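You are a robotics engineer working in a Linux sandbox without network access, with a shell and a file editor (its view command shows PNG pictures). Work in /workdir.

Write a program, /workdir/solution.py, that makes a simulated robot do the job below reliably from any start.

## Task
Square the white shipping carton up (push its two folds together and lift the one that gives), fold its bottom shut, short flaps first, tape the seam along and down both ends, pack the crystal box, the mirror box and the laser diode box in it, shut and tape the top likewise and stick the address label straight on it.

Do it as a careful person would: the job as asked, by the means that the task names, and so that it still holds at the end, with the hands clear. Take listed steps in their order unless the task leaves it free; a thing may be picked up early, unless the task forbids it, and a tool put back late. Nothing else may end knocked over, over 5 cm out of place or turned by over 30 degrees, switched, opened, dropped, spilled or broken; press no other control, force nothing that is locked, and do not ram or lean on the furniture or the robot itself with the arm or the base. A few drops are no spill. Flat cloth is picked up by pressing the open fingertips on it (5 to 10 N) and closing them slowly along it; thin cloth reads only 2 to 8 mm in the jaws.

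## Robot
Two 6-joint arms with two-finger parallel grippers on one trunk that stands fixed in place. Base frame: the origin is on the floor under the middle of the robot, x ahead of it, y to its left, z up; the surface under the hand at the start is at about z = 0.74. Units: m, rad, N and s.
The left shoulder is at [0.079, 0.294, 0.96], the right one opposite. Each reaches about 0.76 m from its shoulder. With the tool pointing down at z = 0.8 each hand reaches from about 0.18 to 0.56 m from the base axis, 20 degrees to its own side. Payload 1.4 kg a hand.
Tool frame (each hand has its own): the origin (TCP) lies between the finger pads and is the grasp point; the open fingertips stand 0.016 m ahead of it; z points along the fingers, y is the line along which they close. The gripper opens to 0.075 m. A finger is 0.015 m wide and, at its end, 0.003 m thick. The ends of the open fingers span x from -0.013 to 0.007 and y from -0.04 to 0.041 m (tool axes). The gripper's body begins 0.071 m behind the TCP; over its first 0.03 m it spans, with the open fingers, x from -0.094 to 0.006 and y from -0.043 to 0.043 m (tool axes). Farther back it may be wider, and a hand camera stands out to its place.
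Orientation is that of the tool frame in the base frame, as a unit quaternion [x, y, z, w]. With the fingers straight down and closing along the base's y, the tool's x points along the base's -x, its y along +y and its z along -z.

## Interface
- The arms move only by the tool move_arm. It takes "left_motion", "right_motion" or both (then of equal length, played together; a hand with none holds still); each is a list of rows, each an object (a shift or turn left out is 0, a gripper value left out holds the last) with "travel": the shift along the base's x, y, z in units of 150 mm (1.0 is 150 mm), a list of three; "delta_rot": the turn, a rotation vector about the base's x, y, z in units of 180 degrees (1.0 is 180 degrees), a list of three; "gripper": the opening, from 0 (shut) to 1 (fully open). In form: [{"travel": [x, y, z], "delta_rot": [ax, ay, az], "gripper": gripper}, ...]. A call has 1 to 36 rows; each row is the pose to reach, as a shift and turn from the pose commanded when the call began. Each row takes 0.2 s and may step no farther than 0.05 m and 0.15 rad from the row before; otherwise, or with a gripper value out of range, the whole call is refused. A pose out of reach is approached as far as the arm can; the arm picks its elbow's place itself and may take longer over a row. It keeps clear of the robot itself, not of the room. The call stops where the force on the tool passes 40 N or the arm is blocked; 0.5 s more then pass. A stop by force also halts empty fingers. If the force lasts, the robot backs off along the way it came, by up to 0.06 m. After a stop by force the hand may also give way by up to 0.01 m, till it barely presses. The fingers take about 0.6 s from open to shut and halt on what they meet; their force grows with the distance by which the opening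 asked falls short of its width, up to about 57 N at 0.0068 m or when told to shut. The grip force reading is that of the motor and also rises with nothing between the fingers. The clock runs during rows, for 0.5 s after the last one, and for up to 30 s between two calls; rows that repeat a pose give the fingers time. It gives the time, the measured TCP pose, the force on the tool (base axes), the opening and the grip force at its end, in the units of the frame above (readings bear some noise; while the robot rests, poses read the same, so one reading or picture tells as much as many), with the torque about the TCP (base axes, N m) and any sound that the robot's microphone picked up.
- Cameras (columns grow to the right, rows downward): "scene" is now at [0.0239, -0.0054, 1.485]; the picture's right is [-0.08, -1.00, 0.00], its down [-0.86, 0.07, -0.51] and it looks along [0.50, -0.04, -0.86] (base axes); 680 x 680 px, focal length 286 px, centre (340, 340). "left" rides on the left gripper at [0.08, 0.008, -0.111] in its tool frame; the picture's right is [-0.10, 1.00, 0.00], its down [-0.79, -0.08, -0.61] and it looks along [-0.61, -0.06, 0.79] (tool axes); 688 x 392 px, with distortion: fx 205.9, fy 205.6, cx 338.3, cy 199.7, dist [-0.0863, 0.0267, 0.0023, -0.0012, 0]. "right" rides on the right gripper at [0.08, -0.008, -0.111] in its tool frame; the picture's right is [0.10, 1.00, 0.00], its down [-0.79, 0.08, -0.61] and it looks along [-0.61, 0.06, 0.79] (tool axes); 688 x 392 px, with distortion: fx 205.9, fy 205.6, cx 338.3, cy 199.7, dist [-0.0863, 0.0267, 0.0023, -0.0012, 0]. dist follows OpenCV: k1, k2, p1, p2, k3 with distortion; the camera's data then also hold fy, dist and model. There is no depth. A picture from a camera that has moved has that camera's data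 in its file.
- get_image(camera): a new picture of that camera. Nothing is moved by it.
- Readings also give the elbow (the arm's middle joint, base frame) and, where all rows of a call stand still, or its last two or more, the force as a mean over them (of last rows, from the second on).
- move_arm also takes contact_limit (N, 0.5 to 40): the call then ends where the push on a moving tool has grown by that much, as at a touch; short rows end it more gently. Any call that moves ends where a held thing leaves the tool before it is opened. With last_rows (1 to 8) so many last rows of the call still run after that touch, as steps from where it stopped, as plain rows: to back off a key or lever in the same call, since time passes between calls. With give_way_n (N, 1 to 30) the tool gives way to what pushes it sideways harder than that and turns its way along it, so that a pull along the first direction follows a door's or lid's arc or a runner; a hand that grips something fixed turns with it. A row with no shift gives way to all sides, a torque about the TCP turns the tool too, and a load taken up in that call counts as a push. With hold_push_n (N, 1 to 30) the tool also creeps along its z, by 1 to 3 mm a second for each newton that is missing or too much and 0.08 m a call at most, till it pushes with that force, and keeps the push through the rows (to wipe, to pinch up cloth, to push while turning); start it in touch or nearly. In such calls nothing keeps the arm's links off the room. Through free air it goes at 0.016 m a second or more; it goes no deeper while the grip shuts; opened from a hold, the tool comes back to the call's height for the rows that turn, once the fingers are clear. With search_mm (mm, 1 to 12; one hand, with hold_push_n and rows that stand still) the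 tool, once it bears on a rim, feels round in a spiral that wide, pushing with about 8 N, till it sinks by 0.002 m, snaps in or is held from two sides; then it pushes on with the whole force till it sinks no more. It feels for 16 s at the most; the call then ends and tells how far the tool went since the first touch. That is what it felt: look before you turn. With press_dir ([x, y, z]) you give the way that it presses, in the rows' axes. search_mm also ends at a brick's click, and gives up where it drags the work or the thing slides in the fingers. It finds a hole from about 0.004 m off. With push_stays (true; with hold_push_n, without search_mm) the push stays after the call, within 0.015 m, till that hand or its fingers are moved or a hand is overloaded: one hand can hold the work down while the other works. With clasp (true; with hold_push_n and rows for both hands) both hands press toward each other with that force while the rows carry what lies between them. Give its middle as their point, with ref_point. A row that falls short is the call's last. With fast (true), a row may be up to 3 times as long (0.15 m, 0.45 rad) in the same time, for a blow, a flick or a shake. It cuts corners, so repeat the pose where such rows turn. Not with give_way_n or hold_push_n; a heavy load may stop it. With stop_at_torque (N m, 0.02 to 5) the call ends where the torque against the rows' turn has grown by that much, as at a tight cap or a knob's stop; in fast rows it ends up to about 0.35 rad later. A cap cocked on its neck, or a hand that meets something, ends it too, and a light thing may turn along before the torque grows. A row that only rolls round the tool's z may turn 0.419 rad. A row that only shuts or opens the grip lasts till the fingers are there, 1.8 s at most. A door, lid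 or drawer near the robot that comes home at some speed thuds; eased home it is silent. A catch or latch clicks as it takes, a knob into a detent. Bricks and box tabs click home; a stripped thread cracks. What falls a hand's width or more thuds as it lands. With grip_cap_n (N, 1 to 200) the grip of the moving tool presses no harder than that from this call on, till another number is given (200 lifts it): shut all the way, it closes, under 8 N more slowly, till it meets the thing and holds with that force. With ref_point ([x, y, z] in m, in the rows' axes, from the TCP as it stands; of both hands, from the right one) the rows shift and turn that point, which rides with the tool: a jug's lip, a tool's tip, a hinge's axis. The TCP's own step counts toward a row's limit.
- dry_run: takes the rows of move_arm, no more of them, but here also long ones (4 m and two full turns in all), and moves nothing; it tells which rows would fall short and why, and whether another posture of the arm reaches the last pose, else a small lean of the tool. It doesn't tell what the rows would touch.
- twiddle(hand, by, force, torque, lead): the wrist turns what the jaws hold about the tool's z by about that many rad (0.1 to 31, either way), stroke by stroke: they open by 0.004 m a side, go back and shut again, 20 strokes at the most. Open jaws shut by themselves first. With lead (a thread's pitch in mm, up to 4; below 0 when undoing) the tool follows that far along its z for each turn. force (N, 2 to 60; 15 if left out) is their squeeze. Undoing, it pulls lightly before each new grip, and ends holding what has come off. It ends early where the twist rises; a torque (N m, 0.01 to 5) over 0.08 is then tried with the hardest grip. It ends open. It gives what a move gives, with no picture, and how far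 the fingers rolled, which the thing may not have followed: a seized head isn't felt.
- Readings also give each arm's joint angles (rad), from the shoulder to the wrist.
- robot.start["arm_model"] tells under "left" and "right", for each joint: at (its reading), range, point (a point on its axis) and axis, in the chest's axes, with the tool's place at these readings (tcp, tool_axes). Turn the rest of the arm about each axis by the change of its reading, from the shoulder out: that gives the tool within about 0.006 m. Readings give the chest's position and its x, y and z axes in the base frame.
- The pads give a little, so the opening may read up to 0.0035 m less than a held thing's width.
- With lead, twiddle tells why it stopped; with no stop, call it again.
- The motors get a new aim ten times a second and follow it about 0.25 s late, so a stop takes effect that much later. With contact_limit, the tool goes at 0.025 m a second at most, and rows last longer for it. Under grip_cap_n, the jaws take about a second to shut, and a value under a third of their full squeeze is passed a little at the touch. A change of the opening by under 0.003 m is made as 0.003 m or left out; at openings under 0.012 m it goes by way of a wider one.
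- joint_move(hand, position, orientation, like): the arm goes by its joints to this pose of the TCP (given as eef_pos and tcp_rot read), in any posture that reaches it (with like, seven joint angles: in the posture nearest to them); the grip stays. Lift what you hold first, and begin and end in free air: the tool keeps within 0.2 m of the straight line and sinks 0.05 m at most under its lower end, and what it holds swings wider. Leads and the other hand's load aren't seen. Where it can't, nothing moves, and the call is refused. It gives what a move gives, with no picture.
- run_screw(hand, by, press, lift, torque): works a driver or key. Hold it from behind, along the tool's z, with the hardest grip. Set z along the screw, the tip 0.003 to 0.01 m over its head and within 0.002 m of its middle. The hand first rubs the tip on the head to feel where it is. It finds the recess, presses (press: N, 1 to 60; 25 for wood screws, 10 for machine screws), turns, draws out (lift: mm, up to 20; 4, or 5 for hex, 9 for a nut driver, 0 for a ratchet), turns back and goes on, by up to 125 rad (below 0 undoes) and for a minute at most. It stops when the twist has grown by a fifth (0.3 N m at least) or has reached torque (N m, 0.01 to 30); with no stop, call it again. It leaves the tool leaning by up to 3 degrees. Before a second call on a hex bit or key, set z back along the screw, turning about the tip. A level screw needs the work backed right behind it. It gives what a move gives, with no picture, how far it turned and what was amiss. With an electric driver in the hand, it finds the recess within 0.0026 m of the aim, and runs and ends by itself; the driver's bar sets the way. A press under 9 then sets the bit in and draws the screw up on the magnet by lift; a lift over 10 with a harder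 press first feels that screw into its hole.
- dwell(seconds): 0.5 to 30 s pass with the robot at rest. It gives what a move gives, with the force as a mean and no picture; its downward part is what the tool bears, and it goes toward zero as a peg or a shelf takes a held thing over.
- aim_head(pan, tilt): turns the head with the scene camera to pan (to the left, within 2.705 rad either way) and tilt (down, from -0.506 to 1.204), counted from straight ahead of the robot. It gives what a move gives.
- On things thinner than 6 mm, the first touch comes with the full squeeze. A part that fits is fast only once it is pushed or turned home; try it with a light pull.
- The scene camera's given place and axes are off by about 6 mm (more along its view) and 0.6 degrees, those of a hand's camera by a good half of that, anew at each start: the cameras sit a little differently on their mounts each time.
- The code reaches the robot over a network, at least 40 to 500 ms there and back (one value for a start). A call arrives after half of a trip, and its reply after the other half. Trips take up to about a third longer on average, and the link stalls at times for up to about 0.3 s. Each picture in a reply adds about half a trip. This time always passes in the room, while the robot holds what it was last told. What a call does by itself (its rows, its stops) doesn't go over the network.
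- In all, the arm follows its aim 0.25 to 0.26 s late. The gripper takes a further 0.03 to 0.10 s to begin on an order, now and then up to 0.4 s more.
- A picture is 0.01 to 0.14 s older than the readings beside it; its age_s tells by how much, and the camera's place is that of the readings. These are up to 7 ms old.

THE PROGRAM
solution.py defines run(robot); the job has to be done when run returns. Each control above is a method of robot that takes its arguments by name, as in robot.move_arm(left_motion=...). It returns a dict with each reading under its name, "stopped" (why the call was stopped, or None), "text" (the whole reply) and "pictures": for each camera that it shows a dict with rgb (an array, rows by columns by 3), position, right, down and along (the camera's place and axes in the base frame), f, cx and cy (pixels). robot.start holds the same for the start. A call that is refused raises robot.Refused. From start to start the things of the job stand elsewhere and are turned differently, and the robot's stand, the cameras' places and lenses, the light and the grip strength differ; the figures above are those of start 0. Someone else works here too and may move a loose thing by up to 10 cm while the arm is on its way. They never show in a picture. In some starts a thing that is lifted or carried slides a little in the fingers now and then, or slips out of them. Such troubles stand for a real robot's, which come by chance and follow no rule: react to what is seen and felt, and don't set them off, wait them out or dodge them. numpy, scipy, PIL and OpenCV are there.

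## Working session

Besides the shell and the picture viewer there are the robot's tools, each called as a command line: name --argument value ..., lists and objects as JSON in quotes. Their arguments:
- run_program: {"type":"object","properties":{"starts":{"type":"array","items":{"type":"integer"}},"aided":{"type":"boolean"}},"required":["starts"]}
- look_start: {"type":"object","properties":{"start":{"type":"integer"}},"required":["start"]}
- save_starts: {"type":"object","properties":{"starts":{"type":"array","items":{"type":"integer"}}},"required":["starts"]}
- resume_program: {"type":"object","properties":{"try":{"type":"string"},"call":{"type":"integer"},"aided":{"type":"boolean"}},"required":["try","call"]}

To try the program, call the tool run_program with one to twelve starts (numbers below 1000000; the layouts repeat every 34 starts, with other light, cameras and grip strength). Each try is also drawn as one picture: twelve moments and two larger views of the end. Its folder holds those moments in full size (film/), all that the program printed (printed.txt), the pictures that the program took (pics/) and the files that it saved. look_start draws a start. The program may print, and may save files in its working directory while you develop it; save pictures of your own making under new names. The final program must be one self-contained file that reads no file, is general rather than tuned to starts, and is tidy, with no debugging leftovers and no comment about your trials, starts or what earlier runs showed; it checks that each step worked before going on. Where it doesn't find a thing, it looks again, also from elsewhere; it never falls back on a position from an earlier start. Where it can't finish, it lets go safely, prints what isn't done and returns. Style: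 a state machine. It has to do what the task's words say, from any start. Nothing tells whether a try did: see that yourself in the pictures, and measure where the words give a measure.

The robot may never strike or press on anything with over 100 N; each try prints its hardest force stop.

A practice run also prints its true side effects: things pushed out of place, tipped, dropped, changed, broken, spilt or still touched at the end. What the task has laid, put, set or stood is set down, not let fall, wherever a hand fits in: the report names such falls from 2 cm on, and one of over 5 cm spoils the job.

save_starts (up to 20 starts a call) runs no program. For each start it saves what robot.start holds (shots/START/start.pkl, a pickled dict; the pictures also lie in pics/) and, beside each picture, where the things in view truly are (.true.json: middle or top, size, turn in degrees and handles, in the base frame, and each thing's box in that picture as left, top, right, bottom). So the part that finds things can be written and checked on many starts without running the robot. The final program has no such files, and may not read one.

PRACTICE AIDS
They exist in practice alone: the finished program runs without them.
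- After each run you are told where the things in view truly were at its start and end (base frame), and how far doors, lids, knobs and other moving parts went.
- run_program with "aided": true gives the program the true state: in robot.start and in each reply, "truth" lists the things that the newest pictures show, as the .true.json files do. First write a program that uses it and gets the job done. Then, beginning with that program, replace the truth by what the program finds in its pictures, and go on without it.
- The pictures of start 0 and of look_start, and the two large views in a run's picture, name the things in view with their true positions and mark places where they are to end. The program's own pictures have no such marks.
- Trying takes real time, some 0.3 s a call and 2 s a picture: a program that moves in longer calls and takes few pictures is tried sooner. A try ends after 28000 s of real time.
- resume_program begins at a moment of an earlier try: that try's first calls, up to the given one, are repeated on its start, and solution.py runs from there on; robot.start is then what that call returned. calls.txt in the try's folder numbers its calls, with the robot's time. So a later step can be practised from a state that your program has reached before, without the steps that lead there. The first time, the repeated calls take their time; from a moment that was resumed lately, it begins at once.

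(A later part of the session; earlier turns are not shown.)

```bash
cd /workdir && cat src/50_hands.py src/60_job.py src/69_machine.py
```

```text
# ---------------------------------------------------------------- handling

HOME = {'left': (np.array([.24, .31, 1.]), ori(0, 5)), 'right': (np.array([.22, -.48, 1.]), ori(-45, 5))}
LOOKOUTS = {hand: [(np.array([x, s * y - .1, z]), ori(s * yaw, pitch, s * roll)) for x, y, z, yaw, pitch, roll in (
    (.33, .3, .89, -45, 10, 0), (.35, .19, .9, -88, 45, 0), (.4, .12, .89, -40, 35, 60), (.33, .06, .92, 0, 5, 0),
    (.4, .12, .89, -40, 35, -70))] for hand, s in SIDE.items()}
SEARCH_POSES = {hand: [(np.array([x, s * y, .98]), ori(s * yaw, 0)) for x, y, yaw in poses] for hand, s, poses in (
    ('left', 1, ((.3, .25, 0), (.3, .15, -45))), ('right', -1, ((.3, .4, 0), (.2, .5, 70))))}


def raised(way, height, grip=None):
    return way[0] + height * Z, way[1], grip


def backed(way, distance, grip=None):
    return way[0] - distance * way[1][:, 2], way[1], grip


def leaning(hand, point, lean):
    """The turn that tips a hanging tool away from the hand's shoulder."""
    return rot(np.cross(point - shoulder(hand), Z), lean)


def moved(way, old, new):
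    """The waypoint that stands to the new frame as this one does to the old."""
    return (new(old.local(way[0])), new.R @ old.R.T @ way[1], *way[2:])


class Handling:
    """What the states of the job have in common: looking for things, taking them up and setting them down."""

    def __init__(self, robot):
        self.robot, self.arms = robot, Arms(robot)
        self.eyes, self.way_back = Eyes(robot, self.arms), {h: None for h in HANDS}

    def home(self, *hands):
        hands = hands or HANDS
        self.arms.move(.045, .14, by_joints=True, hold=1, **{h: [HOME[h]] for h in hands})
        self.arms.resync(*hands)

    def search(self, what, find, hand):
        """Looks for a thing with the scene camera, and then with the hand out of its way and with the hand's own."""
        found = find(self.eyes.look())
        for way in SEARCH_POSES[hand]:
            if found is None:
                self.arms.move(by_joints=True, hold=1, **{hand: [way]})
                found = find(self.eyes.look()) or find(self.eyes.look(hand))
                self.home(hand)
        if found is None:
            raise Failed(f'the {what} is not to be seen')
        return found

    def take(self, hand, what, parts, frame, grasp, width, squeeze, hover=.085):
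        """Grips a thing from above, after a last look at it from there. Gives its frame and the grasp."""
        arms = self.arms
        arms.move(by_joints=True, **{hand: [raised(grasp, hover + .05, OPEN)]})
        arms.move(hold=1, **{hand: [raised(grasp, hover)]})
        seen = refine(self.eyes.look(hand), parts, frame)
        if seen is None:
            raise Failed(f'the {what} is no longer where it was')
        grasp = moved(grasp, frame, seen)
        arms.move(.014, hold=1, **{hand: [raised(grasp, .04, min(width + .03, OPEN)), grasp]})
        arms.fingers(hand, 0., squeeze)
        self.way_back[hand] = [raised(grasp, .12), raised(grasp, .03), grasp]
        self.check_hold(hand, what, width)
        arms.carrying = True
        return seen, grasp

    def check_hold(self, hand, what, width):
        if not .55 * width < self.arms.gap(hand) < width + .006:
            raise Failed(f'the {what} is not in the fingers')

    def let_go(self, hand, width, rise=.1):
        self.way_back[hand], self.arms.carrying = None, False
        self.arms.fingers(hand, min(width + .022, OPEN), 200)
        self.arms.shift(.025, **{hand: [.04 * Z, rise * Z]})

    def holds(self, hand):
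        return self.way_back[hand] is not None and self.arms.gap(hand) > .008

    def ease_off(self, hand):
        """Takes the load off a hand and draws it back and up, out of whatever it touches."""
        arms = self.arms
        arms.shift(.01, **{hand: [0 * Z]})
        if not self.holds(hand):
            self.way_back[hand] = None
            arms.fingers(hand, min(arms.gap(hand) + .012, OPEN), 200)
        back = .03 * Z - .04 * arms.pose(hand)[1][:, 2]
        arms.shift(.015, **{hand: [back * [0, 0, 1] if self.holds(hand) else back, back + .04 * Z]})

    def put_back(self, hand, after_stop=True):
        if self.holds(hand):
            self.arms.move(.025, .09, hold=1, **{hand: self.way_back[hand][:-1]})
            if after_stop:
                self.arms.resync(hand, within=.015)
            self.arms.move(.008, hold=1, **{hand: self.way_back[hand][-1:]})
            self.let_go(hand, self.arms.gap(hand))
        self.way_back[hand] = None
        self.arms.carrying = any(self.way_back.values())


# ---------------------------------------------------------------- the job

BOX_SQUEEZE = 13.
HANDLE_WIDTH, HANDLE_GRASP = .022, np.array([.006, .002, .025])
GUN_WEIGHT, GUN_MIDDLE = 3.5, np.array([.13, .01, .03])
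MOST_ENTRIES, MOST_FAILURES = 8, 3
ROLLER, ROLLER_RADIUS = np.array([.2345, -.0325, .029]), .0125
SHUT_FINGERS = np.array([[x, side * np.interp(-z, (-.016, .02, .055), (.003, .0095, .027)), z] for side in (1, -1)
                         for z in np.arange(.016, -.04, -.004) for x in (.006, .9 * z - .024)])
HOLD_Y, ROLLING_FORCE = .075, 5.5
LEFT_TIP = np.array([0, OPEN / 2, .016])
RIM = {'bottom': .175, 'top': .103}
STANDS = {'bottom': (.005, .015), 'packing': (-.015, .035), 'top': (.02, -.035)}
BOX_DEPTH, FLOOR = .016, .008
LABEL_SHIFT = .028
# For each box: where along it the fingers take it, and (x, y, pitch, slant) of the fingertips halfway down and on the floor.
PACKING = {'crystal box': (-.023, (.025, 0, 0, 18), (.04, .007, 0, 18)),
           'mirror box': (.007, (0, -.03, 14, 4), (-.004, -.059, 28, 0)),
           'laser diode box': (-.013, (-.005, -.002, 4, 5), (-.018, -.005, 6, 0))}


def on_fold(tube, opening, x, inward, above):
    """A point near the fold that rises as the lying tube opens."""
    return tube(x, -LONG - .15 * cos(opening) + inward, .15 * sin(opening) + above)


def on_top(tube, opening, inward):
    """The left fingertip of the open right hand on the lying tube's top."""
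    R = tube.R @ rot(X, np.interp(opening, (90, 110), (22, 6))) @ ori(0, 8)
    return at(on_fold(tube, opening, -.01, inward, .005), R, OPEN, LEFT_TIP)


def on_flap(outward, angle, r, off=0.):
    """The point r from the hinge of the flap on that side, bent in by the angle, and off its outer face."""
    return outward * (abs(outward) @ [WIDE - .0015, LONG, 0] - r * sin(angle) + off * cos(angle)) + Z * (r * cos(angle) + off * sin(angle))


def over(rim, hand, point, tilt, grip=0., lean=0.):
    """The fingertips at a point of the carton, with the hand tilted toward its own end of the seam."""
    return at(rim(point), rim.R @ rot(Y, -lean) @ ori(-90 * SIDE[hand], tilt), grip, [.003, 0, .016])


def on_long_flap(rim, hand, angle, y, off=0.):
    """The shut fingertips on a long flap: the left on the near one, the right on the far one."""
    return over(rim, hand, on_flap(-SIDE[hand] * X, angle, .057, off + .004) + y * Y, 45)


def flap_force(outward, angle):
    """The force that bends a flap, with a little more downward than it takes."""
    dip = max(angle, 35) + 8 * cos(angle)
    return abs(outward) @ [4.5, 3.2, 0] * np.interp(angle, (0, 25), (.3, 1)) * (-cos(dip) * outward - sin(dip) * Z)


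def poke(rim, hand, angle, off=0., force=0.):
    """One fingertip on the short flap at the hand's end. It meets the upright flap at a low angle, at which its pad grips."""
    s, tilt, lean = SIDE[hand], np.interp(angle, (0, 20, 97), (28, 16, 15)), np.interp(angle, (0, 20, 97), (12, 16, 12))
    R = rim.R @ rot(Y, -lean) @ ori(-s * 90, tilt, -90 * s)
    tip = TIP + .022 * np.sign(R[:, 1] @ rim.R[:, 1] * s) * Y
    way = at(rim(on_flap(s * Y, angle, .056, off + .001) - .004 * X), R, .044, tip)
    return pushing(hand, way, force * rim.R @ [0, -s * cos(angle + 6), -sin(angle + 6)], tip)


def prop(rim, hand, off=0., force=0.):
    """The shut fingertips against the end wall at the hand's end."""
    s = SIDE[hand]
    way = at(rim(0, s * (LONG + off + .002), -.016 + max(off - .01, 0)), rim.R @ ori(-80 * s, 64, -90 * s), 0.)
    return pushing(hand, way, -s * force * rim.R[:, 1])


def peg(rim, hand, outward, off=0., depth=.028):
    """The shut fingers hanging beside a wall, near the corner where they turn the carton to the left."""
    along = np.cross(Z, outward)
    point = rim((outward + along) * [WIDE, LONG, 0] - .022 * along - depth * Z)
    lean = np.interp(np.linalg.norm((point - shoulder(hand))[:2]), (.4, .56), (4, 34))
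    R = leaning(hand, point, lean) @ ori(rim.yaw + heading(outward) - 90 * SIDE[hand])
    fingers = (SHUT_FINGERS - TIP) @ R.T @ rim.R
    return at(point + rim.R @ outward * (off - (fingers[fingers[:, 2] < depth] @ outward).min()), R, 0.)


    # ------------------------------------------------------------ the machine

    def recover(self):
        """Eases off, puts back what is still held and withdraws, so that a state can begin anew."""
        for hand in reversed(HANDS):
            for step in (self.ease_off, self.put_back, self.home):
                try:
                    step(hand)
                except (Failed, self.robot.Refused) as trouble:
                    print(f'{step.__name__}: {trouble}')

    def run(self):
        checks = {self.square_up: self.check_square, self.stand_up: self.check_standing, self.tape: self.check_tape,
                  self.tip_over: self.check_tipped, self.pack: self.check_packing, self.stick_label: self.check_label}
        state, entries, failures = self.survey, {}, {}
        while state:
            key = state.__name__, self.end, self.strips, len(self.boxes)
            entries[key] = entries.get(key, 0) + 1
            if entries[key] > MOST_ENTRIES or failures.get(key, 0) > MOST_FAILURES:
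                return print(f'Not done: {key[0]} ({self.end}) and all that follows it.')
            try:
                state = state()
            except (Failed, self.robot.Refused) as trouble:
                print(f'{key[0]}: {trouble}')
                failures[key] = failures.get(key, 0) + 1
                self.recover()
                state = checks.get(state, state)
        print('The job is at its end.')


def run(robot):
    Job(robot).run()
```

```bash
cd /workdir && head -c 29000 src/62_setup.py
```

```text
def clasp(middle, hand, roll, off, force):
    """The pads' ends on an end wall, steep enough to grip, as the carton is rolled about its middle."""
    R, s, (slant, spin, corner) = middle.R @ rot(Y, roll), SIDE[hand], {'left': (50, 0, -.008), 'right': (67, 180, .007)}[hand]
    way = at(middle.p + R @ [-.04, s * (LONG + off), .004], R @ rot(Y, -slant) @ ori(-90 * s, 72, spin), .05, [corner, 0, .016])
    return pushing(hand, way, -s * force * R[:, 1])


def stands_at(thing, place, within):
    return thing.off(place) < within and abs(wrap(thing.yaw - place.yaw)) < within * 300


def in_carton(carton, x, y, z, pitch, slant):
    """The left fingertips in the open carton, with the hand lengthwise in it."""
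    return at(carton(x, y, z), carton.R @ rot(Y, -slant) @ ori(-90, pitch))


class Job(Handling):
    """The states of the job. Each looks, acts, checks its work and names the state that comes next."""

    def __init__(self, robot):
        super().__init__(robot)
        self.spot = Frame(.41, -.105, 0)
        self.carton = self.gun = self.gun_home = self.gun_place = self.held = self.label = None
        self.boxes, self.end, self.strips, self.opening = {}, 'bottom', 0, 90.

    # ------------------------------------------------------------ getting ready

    def survey(self):
        self.robot.aim_head(pan=-.2, tilt=1.1)
        self.home()
        self.eyes.true_scene()
        flat = self.search('flat carton', find_flat, 'right')
        self.gun_home = self.find_gun()
        self.label = self.search('address label', find_label, 'left')
        self.boxes = {name: self.find_box(name) for name in BOXES}
        things = [(FLAT[0], flat), (GUN[1], self.gun), (FEEDER[0], self.label)]
        things += [(box_parts(name)[0], box) for name, box in self.boxes.items()]
        for hand in HANDS:
            self.eyes.true_hand(hand, LOOKOUTS[hand], [Part(f(part.corners), part.inside, part.outside) for part, f in things])
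            self.home(hand)
        if self.search('flat carton', find_flat, 'right').off(flat) > .004:
            raise Failed('the carton was moved while the hands were trued on it')
        return self.make_room

    def find_box(self, name):
        return self.search(name, lambda view: find_box(view, name, self.gun), 'left')

    def box_grasp(self, name, pitch, alongs, solids=()):
        """A grasp across a box's width, at one of these distances behind its middle, with the left hand tipped along it by about pitch.

        Gives the grasp and how far it keeps the hand from the things around.
        """
        length, width, height = BOXES[name][1]
        box = self.boxes[name] = self.find_box(name)
        ways = [(box.R @ rot(Z, angle), along, *lean) for lean in sorted(np.ndindex(5, 5), key=lambda k: np.hypot(k[0] - 2, 1.5 * (k[1] - 2)))
                for along in alongs for angle in range(0, 360, 90 if length == width else 180)]
        grasps = [at(box(0, 0, height - BOX_DEPTH) - along * R[:, 0], R @ rot(X, 7 * (side - 2)) @ ori(0, pitch + 9 * (ahead - 2)))
                  for R, along, side, ahead in ways]
        solids = [*solids, (self.label, FEEDER_SHAPE)] + [(f, box_parts(n)[0].corners) for n, f in self.boxes.items() if n != name]
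        path = self.arms.easiest('left', [[g, raised(g, .06)] for g in grasps], solids)
        return path[0], clearance(path, solids)

    def take_box(self, name, grasp):
        return self.take('left', name, box_parts(name), self.boxes[name], grasp, BOXES[name][1][1], BOX_SQUEEZE)

    def in_the_way(self, points):
        """Which of the points lie where the carton or the left hand will be."""
        x, y, _ = self.spot.local(points).T
        return y < np.where(x < -.01, .235, .18)

    def make_room(self):
        """Sets aside, one by one, the boxes that stand where the carton will be worked on."""
        name = next((n for n, box in self.boxes.items() if self.in_the_way(box(box_parts(n)[0].corners)).any()), None)
        if name is None:
            return self.turn_gun
        self.set_aside(name)
        return self.make_room

    def set_aside(self, name, solids=()):
        """Moves a box to a free place within easy reach."""
        spare = BOXES[name][1][0] / 2 - .015
        grasp, _ = self.box_grasp(name, 8, (0, spare, -spare), solids)
        free = free_table(self.eyes.look(), [self.boxes[name](box_parts(name)[0].corners)])
        places = self.spot(np.array([[x, y, 0] for x in np.arange(-.17, .14, .01) for y in np.arange(.245, .52, .01)]))
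        places = places[~self.in_the_way(places - self.spot.R @ [.055, .055, 0])]
        reach = np.linalg.norm((places - shoulder('left'))[:, :2], axis=1)
        score = np.minimum(free(places), .075) - .05 * abs(reach - .33) - np.maximum(abs(reach - .33) - .1, 0)
        place, width = places[score.argmax()], BOXES[name][1][1]
        if free(place)[0] < .04:
            raise Failed(f'there is no free place for the {name}')
        box, grasp = self.take_box(name, grasp)
        target = Frame(*place[:2], box.yaw + heading(place - shoulder('left')) - heading(grasp[1][:, 1]) + 90)
        down, lift = moved(grasp, box, target), .055 if clearance(
            [(box.p + t * (place - box.p) + .07 * Z, grasp[1]) for t in np.linspace(0, 1, 6)], [(self.label, FEEDER_SHAPE)]) > .03 else .095
        self.arms.move(.025, left=[raised(grasp, lift)])
        self.arms.move(.025, by_joints=True, left=[raised(down, lift)])
        self.arms.move(.012, hold=1, left=[raised(down, -.002)])
        self.let_go('left', width)
        self.home('left')
        self.boxes[name] = self.find_box(name)

    def find_gun(self):
        for _ in range(3):
            self.gun, parts = self.search('tape gun', find_gun, 'right')
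            if parts is GUN:
                return self.gun
            self.turn_gun_over()
        raise Failed('the tape gun stays on its wrong side')

    def gun_places(self, angles, *movable):
        """Places for the gun beside the carton, each with how well its roll, its handle and its nose are on bare table."""
        free = free_table(self.eyes.look(), [self.gun(GUN_SHAPE), self.gun(GUN_SHAPE * [1, -1, 1]), *movable])
        places = [Frame(*self.spot(x, y)[:2], self.spot.yaw + angle) for angle in angles
                  for y in (-.36, -.35, -.37, -.34, -.33, -.32) for x in (-.01, .01, -.03, .03, .05, -.05)]
        return [(f, np.minimum(free(f([[.13, .029, 0], [0, 0, 0], [.25, 0, 0]])) / [.065, .03, .04], 1.)) for f in places]

    def turn_gun_over(self):
        """Lifts the fallen gun's handle in a light grip till the gun hangs from it, and lays it down on its other side."""
        arms, gun = self.arms, self.gun
        places = sorted(self.gun_places((-110, -130, -90, -150, -70, -170)), key=lambda place: -place[1].min())
        grasps = [(gun(-.02, 0, .027), ori(gun.yaw + angle, pitch)) for pitch in (0, 15, -15, 28, -28) for angle in (0, 180)]
        grasp = arms.easiest('right', [[g, raised(g, .08)] for g in grasps])[0]
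        facing = -np.sign(grasp[1][:, 1] @ gun.R[:, 1])
        path = arms.easiest('right', [[(f(.25 - .27 * sin(a), 0, z + .27 * cos(a)), ori(f.yaw + 90 * (1 - facing), facing * pitch))
                                       for a, z, pitch in ((35, .1, 20), (20, .06, 35), (20, .022, 35), (40, .022, 30), (60, .025, 25), (75, .027, 20), (90, .028, 15))]
                                      for f, room in places if room.min() > .9 * places[0][1].min()])
        _, grasp = self.take('right', 'tape gun', OVERTURNED_GUN, gun, grasp, HANDLE_WIDTH, 7)
        arms.move(.015, right=[raised(grasp, .08)])
        arms.move(.015, .08, by_joints=True, hold=2, right=path[:1])
        self.way_back['right'] = path[3:]
        arms.move(.012, .06, hold=1, right=path[1:])
        self.let_go('right', HANDLE_WIDTH)
        self.home('right')

    def take_gun(self, target, backward=False):
        """Grips the gun's handle, to lay it at the target later, with the hand camera toward its tail or, for taping, its head."""
        gun = self.find_gun()
        grasps = [(gun(HANDLE_GRASP), ori(gun.yaw + 180 * backward, pitch)) for pitch in ((-20,) if backward else (15, 8, 0, -8, 24))]
        grasp = self.arms.easiest('right', [[g, raised(g, .08), moved(g, gun, target)] for g in grasps])[0]
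        self.gun, grasp = self.take('right', 'tape gun', GUN, gun, grasp, HANDLE_WIDTH, 200)
        R = grasp[1].T @ self.gun.R
        self.held = -R @ HANDLE_GRASP, R
        return grasp

    def lay_gun(self, target):
        """Carries the gun to another place on the table."""
        arms, grasp = self.arms, self.take_gun(target)
        down = moved(grasp, self.gun, target)
        arms.move(.015, right=[self.bearing_gun(raised(grasp, .045))])
        arms.move(.02, .09, by_joints=True, right=[self.bearing_gun(raised(down, .045))])
        self.check_hold('right', 'tape gun', HANDLE_WIDTH)
        arms.move(.008, hold=1, right=[down])
        self.let_go('right', HANDLE_WIDTH)
        self.home('right')

    def park_gun(self):
        for _ in range(3):
            if stands_at(self.find_gun(), self.gun_place, .04):
                return
            self.lay_gun(self.gun_place)
        raise Failed('the tape gun does not lie where it was put')

    def turn_gun(self):
        """Lays the gun clear of the carton, turned so that the hand can take it the way it is held for taping."""
        places = self.gun_places((-110, -120, -100, -130), self.search('flat carton', find_flat, 'right')(FLAT[0].corners))
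        self.gun_place = max(places, key=lambda place: place[1][:2].min())[0]
        self.park_gun()
        return self.slide_flat

    def slide_flat(self):
        """Slides the flat carton under two fingertips to the spot, square to it."""
        arms, flat = self.arms, self.search('flat carton', find_flat, 'right')
        target = Frame(*self.spot(.005, .008 - FLAT_SHIFT)[:2], self.spot.yaw)
        angle = wrap(target.yaw - flat.yaw)
        if flat.off(target) < .018 and abs(angle) < 6:
            return self.square_up
        angle = 0 if abs(angle) > 35 and flat.off(target) > .04 else np.clip(angle, -55, 55)
        paths, across = {}, rot(Z, self.spot.yaw + 22 - angle / 2) @ Y
        across *= min(.15, (FLAT_HALF / (abs(across @ flat.R)[:2] + 1e-6)).min() - .025)
        for hand, s in SIDE.items():
            tips = [flat.p + t * (target.p - flat.p) + rot(Z, t * angle) @ across * s + (.009 - .003 * s) * Z for t in np.linspace(0, 1, 6)]
            paths[hand] = arms.easiest(hand, [[raised(at(tips[0], R), .08, 0.)] + [at(tip, R) for tip in tips]
                                              for R in (ori(-yaw * s, pitch) for yaw in (35, 55, 75) for pitch in (10, 17, 25, 35, 45))])
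        arms.move(by_joints=True, **{h: path[:1] for h, path in paths.items()})
        arms.move(.025, **{h: [raised(path[1], .015)] for h, path in paths.items()})
        arms.move(.008, **{h: [pushing(h, path[1], -4 * Z)] for h, path in paths.items()})
        arms.track(9., 2, .01, **{h: [(p + arms.pose(h)[0] - path[1][0], R) for p, R, _ in path[1:]] for h, path in paths.items()})
        arms.shift(.02, left=[.02 * Z, .08 * Z], right=[.02 * Z, .08 * Z])
        self.home()
        return self.slide_flat

    # ------------------------------------------------------------ setting the carton up

    def find_tube(self):
        return self.search('opened carton', lambda view: find_tube(view, self.spot, self.end == 'top'), 'right')

    def find_carton(self, flaps):
        """The standing carton's frame at the height of its upper hinges."""
        loose = flaps.endswith('up') and self.end == 'bottom'
        self.carton, self.opening = self.search('carton', lambda view: find_carton(view, self.carton, RIM[self.end], flaps, loose), 'right')
        return self.carton.raised(RIM[self.end])

    def stand(self, stage):
        return Frame(*self.spot(*STANDS[stage])[:2], self.spot.yaw)

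    def carton_at(self, stage, flaps, within=.025):
        """Finds the standing carton, and brings it onto its stand with square corners if it is not so."""
        stand = self.stand(stage)
        for attempt in range(4):
            rim = self.find_carton(flaps)
            if stands_at(rim, stand, within * (1 + attempt / 2)) and 84 - attempt < self.opening < 96 + attempt:
                return rim
            (self.shove_carton if flaps == 'shut' else self.draw_carton)(rim, stand.raised(RIM[self.end]))
            self.home()
            self.carton = stand
        raise Failed('the carton does not come to its stand')

    def draw_carton(self, rim, target):
        """Pinches both long flaps and draws the carton along by them; a loose one is drawn past square, since it springs back."""
        apart, opening = np.clip(.03 + .0015 * (rim.yaw - target.yaw), .03, .085), 93 if self.end == 'bottom' else 90

        def pinches(frame, opening, x, z, pitch, grip):
            return {h: [(frame(x - s * WIDE * sin(opening), s * (WIDE * cos(opening) + apart), z), frame.R @ ori(0, pitch, 90 * s) @ rot(Y, -25), grip)]
                    for h, s in SIDE.items()}

        arms = self.arms
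        arms.move(by_joints=True, **pinches(rim, self.opening, -.008, .12, 18, .06))
        arms.move(.015, **pinches(rim, self.opening, -.005, .06, 11, .06))
        arms.move(hold=1, **pinches(rim, self.opening, -.005, .06, 11, .02))
        arms.move(hold=4, squeeze=20, **pinches(rim, self.opening, -.005, .06, 11, 0.))
        arms.move(.006, .04, hold=2, **pinches(target, opening, -.002, .06, 11, 0.))
        arms.move(hold=3, squeeze=200, **pinches(target, opening, -.002, .06, 11, .05))
        arms.move(.02, **pinches(target, opening, -.008, .12, 18, .05))

    def shove_carton(self, rim, target):
        """Slides the shut carton along between both hands."""
        def clasps(frame, *steps):
            return {h: [clasp(frame.raised(z), h, *step) for z, *step in steps] for h in HANDS}

        self.arms.move(by_joints=True, **clasps(rim, (.03, 20, .03, 0)))
        self.arms.move(.015, **clasps(rim, (-.03, 0, .018, 0), (-.03, 0, .005, 0)))
        for frame in (rim, target):
            self.arms.move(.006, .04, hold=1, **clasps(frame, (-.03, 0, 0, 7)))
        self.arms.move(.012, **clasps(target, (-.03, 0, .018, 0), (.03, 20, .03, 0)))

    def square_up(self):
        """Pushes the folds together and lifts the right one, which gives; then swings one finger over the tube's top."""
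        arms = self.arms
        flat = self.search('flat carton', find_flat, 'right')
        tube = Frame(*flat(0, FLAT_SHIFT + .012)[:2], flat.yaw)

        def stop(z, force=0.):
            way = at(tube(-.033, LONG - .004, z), tube.R @ rot(X, -38) @ ori(0, 32), 0.)
            return pushing('left', way, tube.R @ [0, -force, -1])

        def lift(opening, inward, above, x=-.035, tilt=0, swing=-90):
            R = tube.R @ rot(Z, swing) @ rot(X, tilt) @ ori(0, np.interp(opening, (20, 60), (12, 0)))
            return at(on_fold(tube, opening, x, inward, above), R, OPEN, [.007, -OPEN / 2, .016])

        arms.move(by_joints=True, left=[stop(.1)], right=[lift(0, -.032, .12)])
        arms.move(.018, left=[stop(.015)], right=[lift(0, -.03, .015)])
        arms.move(.006, hold=1, left=[stop(-.004)], right=[lift(0, -.03, -.003)])
        floor = arms.pose('left')[0][2] - stop(0)[0][2]
        for most in (10, 13, 16, 18):
            arms.move(.005, left=[stop(floor)], right=[lift(0, .018, -.002)])
            for force, opening in ((6, 12), (most, 12), (7, 18)):
                arms.move(.01, hold=1, left=[stop(floor, .78 * force)], right=[pushing('right', lift(opening, 0, -.003), force * tube.R[:, 1])])
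            arms.move(.008, left=[stop(floor, 2)], right=[lift(35, .018, -.009)])
            if (arms.goal['right'][0] - arms.pose('right')[0]) @ tube.R[:, 1] < .03:
                break
        else:
            arms.move(.01, left=[stop(floor)], right=[lift(0, .01, 0), lift(0, -.02, 0)])
            raise Failed('the fold did not give')
        arms.move(.01, left=[stop(floor, 1)], right=[lift(a, .015, -.002 - a * .0002) for a in (50, 70, 85)])
        arms.move(.015, .1, right=[lift(85, .015, -.016, -.015, 27)] + [lift(87, .015, -.016, -.015, 27, a) for a in (-60, -30, 0)])
        self.press_top(tube, 88, .07)
        arms.shift(.02, left=[[0, .015, .035], [-.02, .1, .15]])
        self.overfold(tube, .07)
        return self.check_square

    def press_top(self, tube, opening, inward):
        self.arms.move(.005, hold=1, right=[pushing('right', on_top(tube, opening, inward), tube.R @ [0, 2, -8], LEFT_TIP)])

    def overfold(self, tube, inward):
        """Drags the tube's top past square, since it springs back."""
        arms = self.arms
        arms.move(.008, hold=5, right=[pushing('right', on_top(tube, a, inward), tube.R @ [0, 3, -8], LEFT_TIP) for a in (100, 110, 120, 130, 136)])
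        arms.rest(8)
        arms.move(.01, right=[raised(on_top(tube, a, inward), z) for a, z in ((130, .004), (120, .008), (110, .012), (102, .03))])
        arms.shift(right=[tube.R @ [-.03, -.1, .04]])
        self.home()

    def check_square(self):
        if is_flat(self.eyes.look(), self.spot):
            return self.slide_flat
        tube, opening = self.find_tube()
        if opening > 88:
            return self.stand_up
        self.arms.move(by_joints=True, right=[raised(on_top(tube, opening, .05), .06, OPEN)])
        self.arms.move(.015, right=[raised(on_top(tube, opening, .05), .005)])
        self.press_top(tube, opening, .05)
        self.overfold(tube, .05)
        return self.check_square

    def stand_up(self):
        """Pinches the upper long flap on the near side and draws the lying carton up onto its far end."""
        arms, (tube, opening) = self.arms, self.find_tube()
        rim, place = RIM[self.end], self.stand('bottom' if self.end == 'bottom' else 'packing')
        hinge, pivot = tube(-WALL, -.15 * cos(opening), 2 * WIDE - .002), Frame(*tube(tube.local(place.p) * X)[:2], tube.yaw)
        lifts = [(pivot, -.06, max(.055, .2 - rim), 40), (pivot, -.02, .115, 15), (pivot, .045, .088, 14), (place, .066, .06, 12), (place, .066, .12, 22)]

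        def path(lean):
            hold = lambda yaw, pitch: ori(yaw, pitch, -90) @ rot(Y, lean)
            return [(hinge + tube.R @ shift, hold(tube.yaw, 60), .06) for shift in ([-.11, -.06, .11], [-.105, 0, .03], [-.06, 0, .005], [-.045, 0, .026])] + [
                (frame(x, 0, rim + z), hold(frame.yaw, pitch)) for frame, x, z, pitch in lifts]

        ways = arms.easiest('right', [path(lean) for lean in (-20, -30, -10)])
        arms.move(by_joints=True, right=ways[:1])
        arms.move(.02, right=ways[1:3])
        arms.move(.008, hold=3, squeeze=200, right=[(*ways[3][:2], 0.)])
        arms.move(.015, .06, right=ways[4:6])
        arms.move(.01, .06, right=ways[6:7])
        arms.move(.006, .06, right=ways[7:8])
        arms.fingers('right', .04)
        arms.move(.02, right=ways[8:])
        self.home('right')
        self.carton = place
        return self.check_standing

    def check_standing(self):
        view = self.eyes.look()
        if self.end == 'bottom' and is_flat(view, self.spot):
            return self.slide_flat
        if find_tube(view, self.spot, self.end == 'top'):
            return self.check_square if self.end == 'bottom' else self.stand_up
        return self.fold_short_flaps if self.end == 'bottom' else self.pack

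    def bend(self, **paths):
        self.arms.move(.008, hold=2, **paths)
        if self.arms.miss(*paths) > .03:
            raise Failed('a flap does not go down')

    def fold_short_flaps(self):
        """Bends each short flap past level, since it springs back, while the other hand props the carton."""
        arms, rim = self.arms, self.carton_at(self.end, 'up')
        strokes = ((6, 1.8), (14, 3.8), (28, 4.4), (45, 4.4), (62, 4.4), (80, 4.4), (97, 4.4))
        for hand, other in OTHER.items():
            arms.move(by_joints=True, **{hand: [backed(poke(rim, hand, 0, .012), .04, .044)], other: [prop(rim, other, .05)]})
            arms.move(.015, **{hand: [poke(rim, hand, 0, .004)], other: [prop(rim, other, .002)]})
            for angle, force in strokes:
                arms.move(.006, .06, hold=2 * (angle == 97), **{hand: [poke(rim, hand, angle, 0, force)],
                                             other: [prop(rim, other, 0, force * max(cos(angle + 6), 0))]})
            if arms.miss(hand) > .015 or arms.push(hand, TIP)[2] > -1.8:
                raise Failed('a short flap does not go down')
            arms.move(.015, **{hand: [raised(poke(rim, hand, 85), .01), raised(poke(rim, hand, 55), .045), poke(rim, hand, 20, .06)],
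                               other: [prop(rim, other, .002), prop(rim, other, .01), prop(rim, other, .05)]})
        self.home()
        return self.fold_long_flaps

    def fold_long_flaps(self):
        """The right hand holds the short flaps down while the far long one is bent in, and that one while the near one is."""
        arms, rim = self.arms, self.carton_at(self.end, 'long ones up', .03)

        def keel(y, z):
            return at(rim(-.03, y, z), rim.R @ ori(96, 47, 180), 0., [-.0535, 0, -.0275])

        def pinch(side, angle, grip=0., y=.088, off=0.):
            return over(rim, 'left', on_flap(side * X, angle, .056, off) + y * Y, 65 if side > 0 else 86, grip, side * angle)

        def take(side):
            arms.move(left=[pinch(side, 0, .05, .15)])
            arms.track(left=[pinch(side, 0, .05, .12), pinch(side, 0, .05)], again=1)
            arms.fingers('left', 0., 20)
            arms.track(left=[pinch(side, a) for a in (12, 24, 36, 48)])

        def tip(hand, angle, off=0.):
            return on_long_flap(rim, hand, angle, .035 * SIDE[hand], off)

        via = [(rim(-.02, -.14, .12), rim.R @ ori(70, 40), 0.), (rim(-.03, -.09, .125), rim.R @ ori(80, 47, 90))]
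        arms.move(by_joints=True, left=[over(rim, 'left', (0, .11, .09), 35)], right=via[:1])
        arms.move(right=[via[1], keel(-.05, .1)])
        arms.track(left=[over(rim, 'left', (0, .07, z), 35) for z in (.04, .01, -.01)],
                   right=[keel(-.03, z) for z in (.08, .06, .04, .02)])
        arms.track(right=[keel(-.02, .005), keel(0, .003), keel(0, -.003)])
        arms.move(left=[over(rim, 'left', (0, .1, .05), 35), over(rim, 'left', (0, .15, .06), 50)])
        take(1)
        arms.move(.008, left=[pushing('left', pinch(1, 54), -2.5 * Z)])
        arms.shift(.02, right=[rim.R @ [-.005, -.025, .045], rim.R @ [.005, -.06, .105]])
        arms.move(right=via[::-1] + [tip('right', 55, .04)])
        self.bend(left=[pushing('left', pinch(1, a), -3 * Z) for a in (66, 76)])
        arms.move(.01, right=[tip('right', 76, .008), pushing('right', tip('right', 76), -4.5 * Z)])
        arms.move(hold=3, left=[pinch(1, 74, .028, off=.007)])
        arms.move(.012, left=[pinch(1, 74, .028, .14, .008)])
        self.bend(right=[pushing('right', tip('right', a), -force * Z) for a, force in ((84, 6), (90, 9))])
        arms.move(left=[pinch(1, 35, .05, .16)])
        take(-1)
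        arms.track(left=[pinch(-1, a) for a in (60, 72, 72, 56, 40)])
        arms.fingers('left', .04)
        arms.move(.015, left=[pinch(-1, 38, .04, .14)])
        arms.move(left=[over(rim, 'left', (-.05, .14, .08), 55), tip('left', 30, .015)])
        self.bend(left=[pushing('left', tip('left', a), rim.R @ flap_force(-X, a) * min(a / 40 - .8, 1)) for a in (45, 60, 75, 93)])
        arms.move(.02, **{h: [tip(h, 72), tip(h, 42, .015), over(rim, h, (-.02 * s, .13 * s, .085), 45, lean=15)] for h, s in SIDE.items()})
        self.home()
        return self.tape
```

```bash
cd /workdir && tail -c +29001 src/62_setup.py; cat src/64_tape.py
```

```text
    # ------------------------------------------------------------ taping

    def hold_down(self, rim, z=.004, grip=.04, lean=0., force=(0, 0, -9)):
        """The left fingertips on both sides of the seam."""
        return pushing('left', over(rim, 'left', (0, HOLD_Y, z), 48, grip, lean), rim.R @ force)

    def brace(self, rim, off=0., force=(0, 0, 0)):
        """The left hand astride the carton's left edge: one fingertip on the top, the other behind the end wall."""
        middle = np.array([0, LONG - .03 * cos(36) + off, .004 - .03 * sin(36) + off])
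        return pushing('left', at(rim(middle), rim.R @ ori(-90, 36, -90), .06, [-.003, 0, .016]), rim.R @ force)

    def take_brace(self, rim):
        self.arms.move(by_joints=True, left=[self.brace(rim, .045)])
        self.arms.move(.012, left=[self.brace(rim, .005), self.brace(rim, 0, (0, -1, -8))])

    def shut_flaps(self, rim):
        """Presses both long flaps down; then the left hand spreads its fingers over the seam and holds them alone."""
        arms = self.arms

        def tip(hand, angle, off=0.):
            return on_long_flap(rim, hand, angle, HOLD_Y - .065 * (hand == 'right'), off)

        arms.move(by_joints=True, **{h: [raised(tip(h, 25, .015), .04, 0.)] for h in HANDS})
        arms.move(.02, **{h: [tip(h, 25, .015)] for h in HANDS})
        self.bend(**{h: [pushing(h, tip(h, a), rim.R @ flap_force(-s * X, a) * share)
                         for a, share in ((35, .2), (50, .5), (65, .8), (80, 1), (90, 1.4))] for h, s in SIDE.items()})
        arms.move(.01, left=[pushing('left', over(rim, 'left', (-.018, HOLD_Y, .004), 48, 0., 15), -6 * Z)])
        arms.move(.008, hold=2, left=[self.hold_down(rim, .009, lean=15, force=(0, 0, -6)), self.hold_down(rim)])
        arms.shift(.02, right=[rim.R @ [0, -.01, .03], rim.R @ [0, -.14, .08]])
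        self.home('right')

    def roller(self, rim, point, lean, force=(0, 0, 0)):
        """The waypoint that has the gun's roller at a point of the carton, its handle leaning back along the seam."""
        p, R = self.held
        R_tool = rim.R @ rot(X, lean) @ np.column_stack([-Z, -Y, -X]) @ R.T
        way = at(rim(point), R_tool, None, p + R @ ROLLER)
        return pushing('right', self.bearing_gun(way), rim.R @ force, p + R @ ROLLER)

    def bearing_gun(self, way):
        return pushing('right', way, GUN_WEIGHT * Z, self.held[0] + self.held[1] @ GUN_MIDDLE)

    def sight_gun(self):
        tool = self.arms.pose('right')
        self.held = refit_held(self.eyes.look(), GUN, tool, self.held) or refit_held(self.eyes.look('right'), GUN, tool, self.held)
        log('    held', self.held and (np.round(self.held[0] * 1e3), np.round(np.degrees(rotvec(self.held[1] @ np.diag([1, -1, -1]) @ rot(Y, 20))), 1)))
        if self.held is None:
            raise Failed('the tape gun is not in the hand')

    def roll(self, rim, inward, points, lean):
        """Feels for a face with the roller, presses it on, and rolls it through the points, steering out what it misses them by.

        Gives the waypoint at which the roller is off the face again, and how much deeper than thought the face was met.
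        """
        arms, shift, depth = self.arms, np.zeros(3), -.012
        steps = [(points[0], force) for force in (0, 0, 1.5, 2, 3.5, ROLLING_FORCE)] + [(point, ROLLING_FORCE) for point in points[1:]]
        for point, force in steps:
            point = np.array(point) + depth * inward
            against = {'left': [self.brace(rim, 0, (0, -1 - force, -8))]} if inward[1] else {}
            arms.move(.008, .05, right=[self.roller(rim, point + shift, lean, force * inward)], **against)
            miss = rim.local(arms.point('right', self.held[0] + self.held[1] @ ROLLER)) - point
            if force:
                depth += miss @ inward
                miss -= miss @ inward * inward
            shift = np.clip(shift - (.6 if force else 1) * miss, -.03, .03)
            log('    roll', np.round(point * 1e3), force, np.round(miss * 1e3), np.round(depth * 1e3), np.round(shift * 1e3), arms.heard)
            if np.linalg.norm(miss) > .035 or depth > .03:
                raise Failed('the roller has left its track')
        return self.roller(rim, point + shift - .02 * inward, lean), depth

    def tape(self):
        """Lays a strip from past the seam's middle to its right end and down that wall, and draws it off."""
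        self.park_gun()
        arms, rim = self.arms, self.find_carton('shut' if self.strips else 'loose')
        if self.strips:
            self.take_brace(rim)
        else:
            self.shut_flaps(rim)
        grasp = self.take_gun(self.gun_place, backward=True)
        place = moved(grasp, self.gun, self.gun_place)
        via = [self.bearing_gun(way) for way in (raised(place, .03), raised(place, .15), (self.spot(.05, -.345, .3), ori(self.spot.yaw + 40, 34)))]
        rim = self.find_carton('shut')
        arms.move(.015, right=[self.bearing_gun(raised(grasp, .03))])
        self.way_back['right'] = via[::-1] + [place]
        arms.move(.03, .11, hold=1, right=via[1:] + [self.roller(rim, (0, -.16, .05), 18), self.roller(rim, (0, -.04, .05), 10)])
        self.sight_gun()
        wall, top = -LONG - ROLLER_RADIUS, .004 + ROLLER_RADIUS
        off, depth = self.roll(rim, -Z, [(0, y, top) for y in (.016, 0, -.017, -.034, -.051, -.068, -.085, -.099)], 8)
        if not self.strips:
            arms.shift(.02, left=[.02 * Z, rim.R @ [0, .04, .06]])
            self.take_brace(rim)
        arms.move(.012, .05, right=[off, self.roller(rim, (0, wall - .012, top + .01), 14), self.roller(rim, (0, wall - .014, -.005 - depth), 18)])
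        off, _ = self.roll(rim, Y, [(0, wall, z - depth) for z in (-.007, -.02, -.033, -.046, -.056)], 18)
        arms.move(.012, .05, right=[off], left=[self.brace(rim, 0, (0, 0, -10))])
        arms.move(.02, .08, right=[self.roller(rim, (0, -.2, .04), 18)])
        self.put_back('right', after_stop=False)
        arms.move(.02, left=[self.brace(rim, .005), self.brace(rim, .045)])
        self.home()
        return self.check_tape

    def check_tape(self):
        """Looks for the strip on the seam's right half and on the end wall below it."""
        rim = self.find_carton('loose')
        seam = self.eyes.look().share('tape', rim(spread(.008, (-.1, -.005), .004)))
        self.arms.move(by_joints=True, hold=1, right=[(rim(-.01, -.2, .03), rim.R @ ori(75, 30), OPEN)])
        wall = self.eyes.look('right').share('tape', rim(spread(.008, (-LONG, -LONG), (-.035, -.008))))
        self.home('right')
        log('    taped', seam, wall)
        if min(seam, wall) < .75:
            return self.tape
        self.strips += 1
        return self.turn_carton if self.strips == 1 else self.tip_over if self.end == 'bottom' else self.return_gun

    def turn_carton(self):
        """Turns the carton end for end, in two strokes, with a hand at each of two opposite corners."""
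        arms, rim = self.arms, self.find_carton('shut')
        done = rim.yaw - self.spot.yaw
        if done > 172:
            self.carton = Frame(*rim.p[:2], rim.yaw - 180)
            return self.tape
        outward, end = (X, 110) if done < 70 else (-Y, 180)
        stages = [Frame(*(rim.p + t * (self.stand(self.end).p - rim.p))[:2], rim.yaw + t * (end - done), rim.p[2]) for t in np.linspace(0, 1, 12)]
        arms.move(by_joints=True, **{h: [raised(peg(rim, h, s * outward, .016), .08, 0.)] for h, s in SIDE.items()})
        arms.move(.02, **{h: [peg(rim, h, s * outward, .016)] for h, s in SIDE.items()})
        arms.move(.012, .08, hold=1, **{h: [peg(stage, h, s * outward, -.002) for stage in stages] for h, s in SIDE.items()})
        arms.move(.015, **{h: [peg(stages[-1], h, s * outward, .014), raised(peg(stages[-1], h, s * outward, .014), .08)] for h, s in SIDE.items()})
        self.home()
        self.carton = Frame(*stages[-1].pose)
        return self.turn_carton

    def tip_over(self):
        """Lifts the carton between both hands and lays it on its far wall, with the open end toward the robot."""
        arms, start = self.arms, self.carton_at('bottom', 'shut', .035)
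        end = Frame(*self.spot(.005, STANDS['packing'][1] - .005)[:2], self.spot.yaw)

        def carried(*steps):
            return {h: [clasp(Frame(*(start.pose + roll / 90 * (end.pose - start.pose)), TABLE + height), h, roll, off, force)
                        for roll, height, off, force in steps] for h in HANDS}

        arms.move(by_joints=True, **carried((20, .19, .03, 0)))
        arms.move(.015, **carried((0, .126, .018, 0), (0, .126, .005, 0)))
        arms.move(.006, hold=1, **carried((0, .126, 0, 7)))
        arms.move(.012, .06, **carried((0, .138, 0, 7), (15, .154, 0, 7), (30, .16, 0, 7), (45, .156, 0, 7), (60, .143, 0, 7)))
        if arms.miss(*HANDS) > .018:
            raise Failed('the carton has slipped from between the hands')
        arms.move(.012, .06, **carried((75, .12, 0, 7), (90, .088, 0, 7)))
        arms.move(.005, hold=1, **carried((90, .077, 0, 7)))
        arms.move(.012, **carried((90, .079, .01, 0), (80, .11, .025, 0), (55, .2, .035, 0)))
        self.home()
        return self.check_tipped

    def check_tipped(self):
        if find_tube(self.eyes.look(), self.spot, True) is None:
            return self.tip_over
        self.end, self.strips = 'top', 0
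        return self.stand_up

    # ------------------------------------------------------------ packing

    def pack(self):
        """Sets the next box down on the carton's floor."""
        name = next(n for n in PACKING if n in self.boxes)
        arms, (along, halfway, (x, y, pitch, slant)), (_, width, height) = self.arms, PACKING[name], BOXES[name][1]
        self.carton_at('packing', 'up', .012)
        solids = [(self.carton, standing_parts(RIM['top'], 'up')[0].corners)]
        grasp, room = self.box_grasp(name, pitch, [along], solids)
        log('    room', room)
        if room < 0:
            self.set_aside(name, solids)
            grasp, _ = self.box_grasp(name, pitch, [along], solids)
        _, grasp = self.take_box(name, grasp)
        arms.move(.025, left=[raised(grasp, .06)])
        self.find_carton('up')
        over_it, way_in = in_carton(self.carton, 0, .02, .25, 27, 15), in_carton(self.carton, *halfway[:2], .1, *halfway[2:])
        down = in_carton(self.carton, x, y, FLOOR + height - BOX_DEPTH + width / 2 * sin(slant), pitch, slant)
        beside = in_carton(self.carton, -.04, .22, .245, 27, 15)
        self.way_back['left'].insert(0, beside)
        arms.move(.03, by_joints=True, left=[beside, over_it])
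        self.check_hold('left', name, width)
        self.way_back['left'][:0] = [way_in, over_it]
        arms.move(.012, .06, left=[way_in])
        arms.track(3., 0, .008, .05, left=[way_in, raised(down, .04), raised(down, .012)])
        arms.move(.005, hold=1, left=[pushing('left', down, -1.5 * Z)])
        if arms.pose('left')[0][2] - down[0][2] > .045:
            raise Failed(f'the {name} does not go down into the carton')
        self.way_back['left'], arms.carrying = None, False
        arms.move(.005, hold=3, squeeze=200, left=[(down[0] + (arms.pose('left')[0] - down[0]) * Z, down[1], width + .01)])
        arms.move(.012, .06, left=[raised(down, .045), way_in, over_it])
        return self.check_packing

    def check_packing(self):
        """Looks into the carton; the boxes that don't show there are still to be packed."""
        if self.arms.point('left', TIP)[1] > self.carton.p[1] + LONG:
            self.find_carton('up')
        self.arms.move(.03, by_joints=True, hold=1, left=[in_carton(self.carton, -.01, .06, .245, 30, 15), in_carton(self.carton, -.01, -.03, .225, 36, 15)])
        views = [self.eyes.look('left')]
        self.arms.move(.03, by_joints=True, left=[in_carton(self.carton, -.04, .2, .24, 27, 15)])
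        self.home('left')
        views.append(self.eyes.look())
        self.boxes = {name: box for name, box in self.boxes.items() if not any(shows_inside(v, self.carton, name) for v in views)}
        return self.pack if self.boxes else self.fold_short_flaps

    # ------------------------------------------------------------ finishing

    def return_gun(self):
        if stands_at(self.find_gun(), self.gun_home, .022):
            return self.stick_label
        self.lay_gun(self.gun_home)
        return self.return_gun

    def take_label(self):
        """Pinches the label's free end and draws it off the feeder."""
        arms, label = self.arms, self.search('address label', find_label, 'left')
        stations = ((-.1, .09), (-.084, .012), (-.052, .003), (-.07, .015), (-.1, .033), (-.1, .15))
        path = arms.easiest('left', [[(label(x, 0, LABEL_HEIGHT + z), ori(label.yaw, pitch, -90)) for x, z in stations] for pitch in (68, 60, 52)])
        arms.move(by_joints=True, left=[(*path[0], .04)])
        arms.move(.02, left=path[1:2])
        arms.track(4., 1, .01, left=path[1:3])
        arms.fingers('left', 0., 20)
        for back in (.007, .013, .019):
            if arms.gap('left') > .0025:
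                arms.fingers('left', .025)
                arms.move(.006, left=[(path[2][0] - back * label.R[:, 0], path[2][1], None, arms.lead['left'])])
                arms.fingers('left', 0.)
        if arms.gap('left') > .0025:
            raise Failed('the fingers have more than the label between them')
        arms.move(.008, left=path[3:5])
        arms.move(.025, left=path[5:])
        if self.eyes.look('left').share('white', label(spread((-.015, .045), .028, LABEL_HEIGHT))) > .5:
            raise Failed('the label is still on the feeder')

    def stick_label(self):
        """Lays the label's hanging end on the top; the right hand holds it there while the left lets go, and pats it down."""
        arms = self.arms
        self.find_carton('shut')
        self.take_label()
        place = self.label_place(self.find_carton('shut'))

        def holding(y, z, grip=None):
            return at(place(0, y, z), place.R @ ori(-90, 62, -90), grip)

        def patting(y, z, grip=None, force=0.):
            return pushing('right', over(place, 'right', (0, y, z), 45, grip), -force * Z)

        arms.move(.025, .09, by_joints=True, left=[holding(.012, .11)], right=[patting(-.13, .06, .04)])
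        arms.move(.008, hold=1, left=[holding(y, z) for y, z in ((.012, .06), (.02, .045), (.026, .03), (.03, .015))])
        arms.move(.02, right=[patting(-.045, .03)])
        arms.move(.008, hold=1, right=[patting(-.045, .004), patting(-.04, 0, force=7)])
        arms.move(.005, hold=2, squeeze=200, left=[holding(.03, .017, .014)])
        arms.move(.006, left=[holding(.065, .02), holding(.09, .04)])
        self.home('left')
        arms.move(.012, right=[patting(-.04, .015)])
        for grip, places in ((.02, np.linspace(-.04, .048, 7)), (.052, np.linspace(.048, -.05, 8))):
            arms.move(.008, right=[way for y in places for way in (patting(y, .012, grip), patting(y, .002), patting(y, 0, force=7),
                                                                  patting(y, 0, force=7), patting(y, .002), patting(y, .012))])
        arms.move(right=[patting(-.13, .07)])
        self.home('right')
        return self.check_label

    @staticmethod
    def label_place(rim):
        return Frame(*rim(LABEL_SHIFT, 0)[:2], rim.yaw, rim.p[2] + .004)

    def check_label(self):
        """The label shows where it covers the tape, and its edge there tells whether it is straight."""
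        place, view = self.label_place(self.find_carton('shut')), self.eyes.look()
        if view.share('tape', place(spread((-.028, -.012), .035, 0))) > .4:
            return self.stick_label
        edge = [Part(block(*LABEL_HALF[::-1], (0,)), 'white', 'tape')]
        askew = fit([(view, edge, lambda v: Frame(*v, place.p[2]))], place.pose, [.015, .015, 8])[0][2] - place.yaw
        log('    askew', askew)
        if abs(askew) > 7:
            print(f'Not done: the label is askew by {abs(askew):.0f} degrees.')
        return None
```

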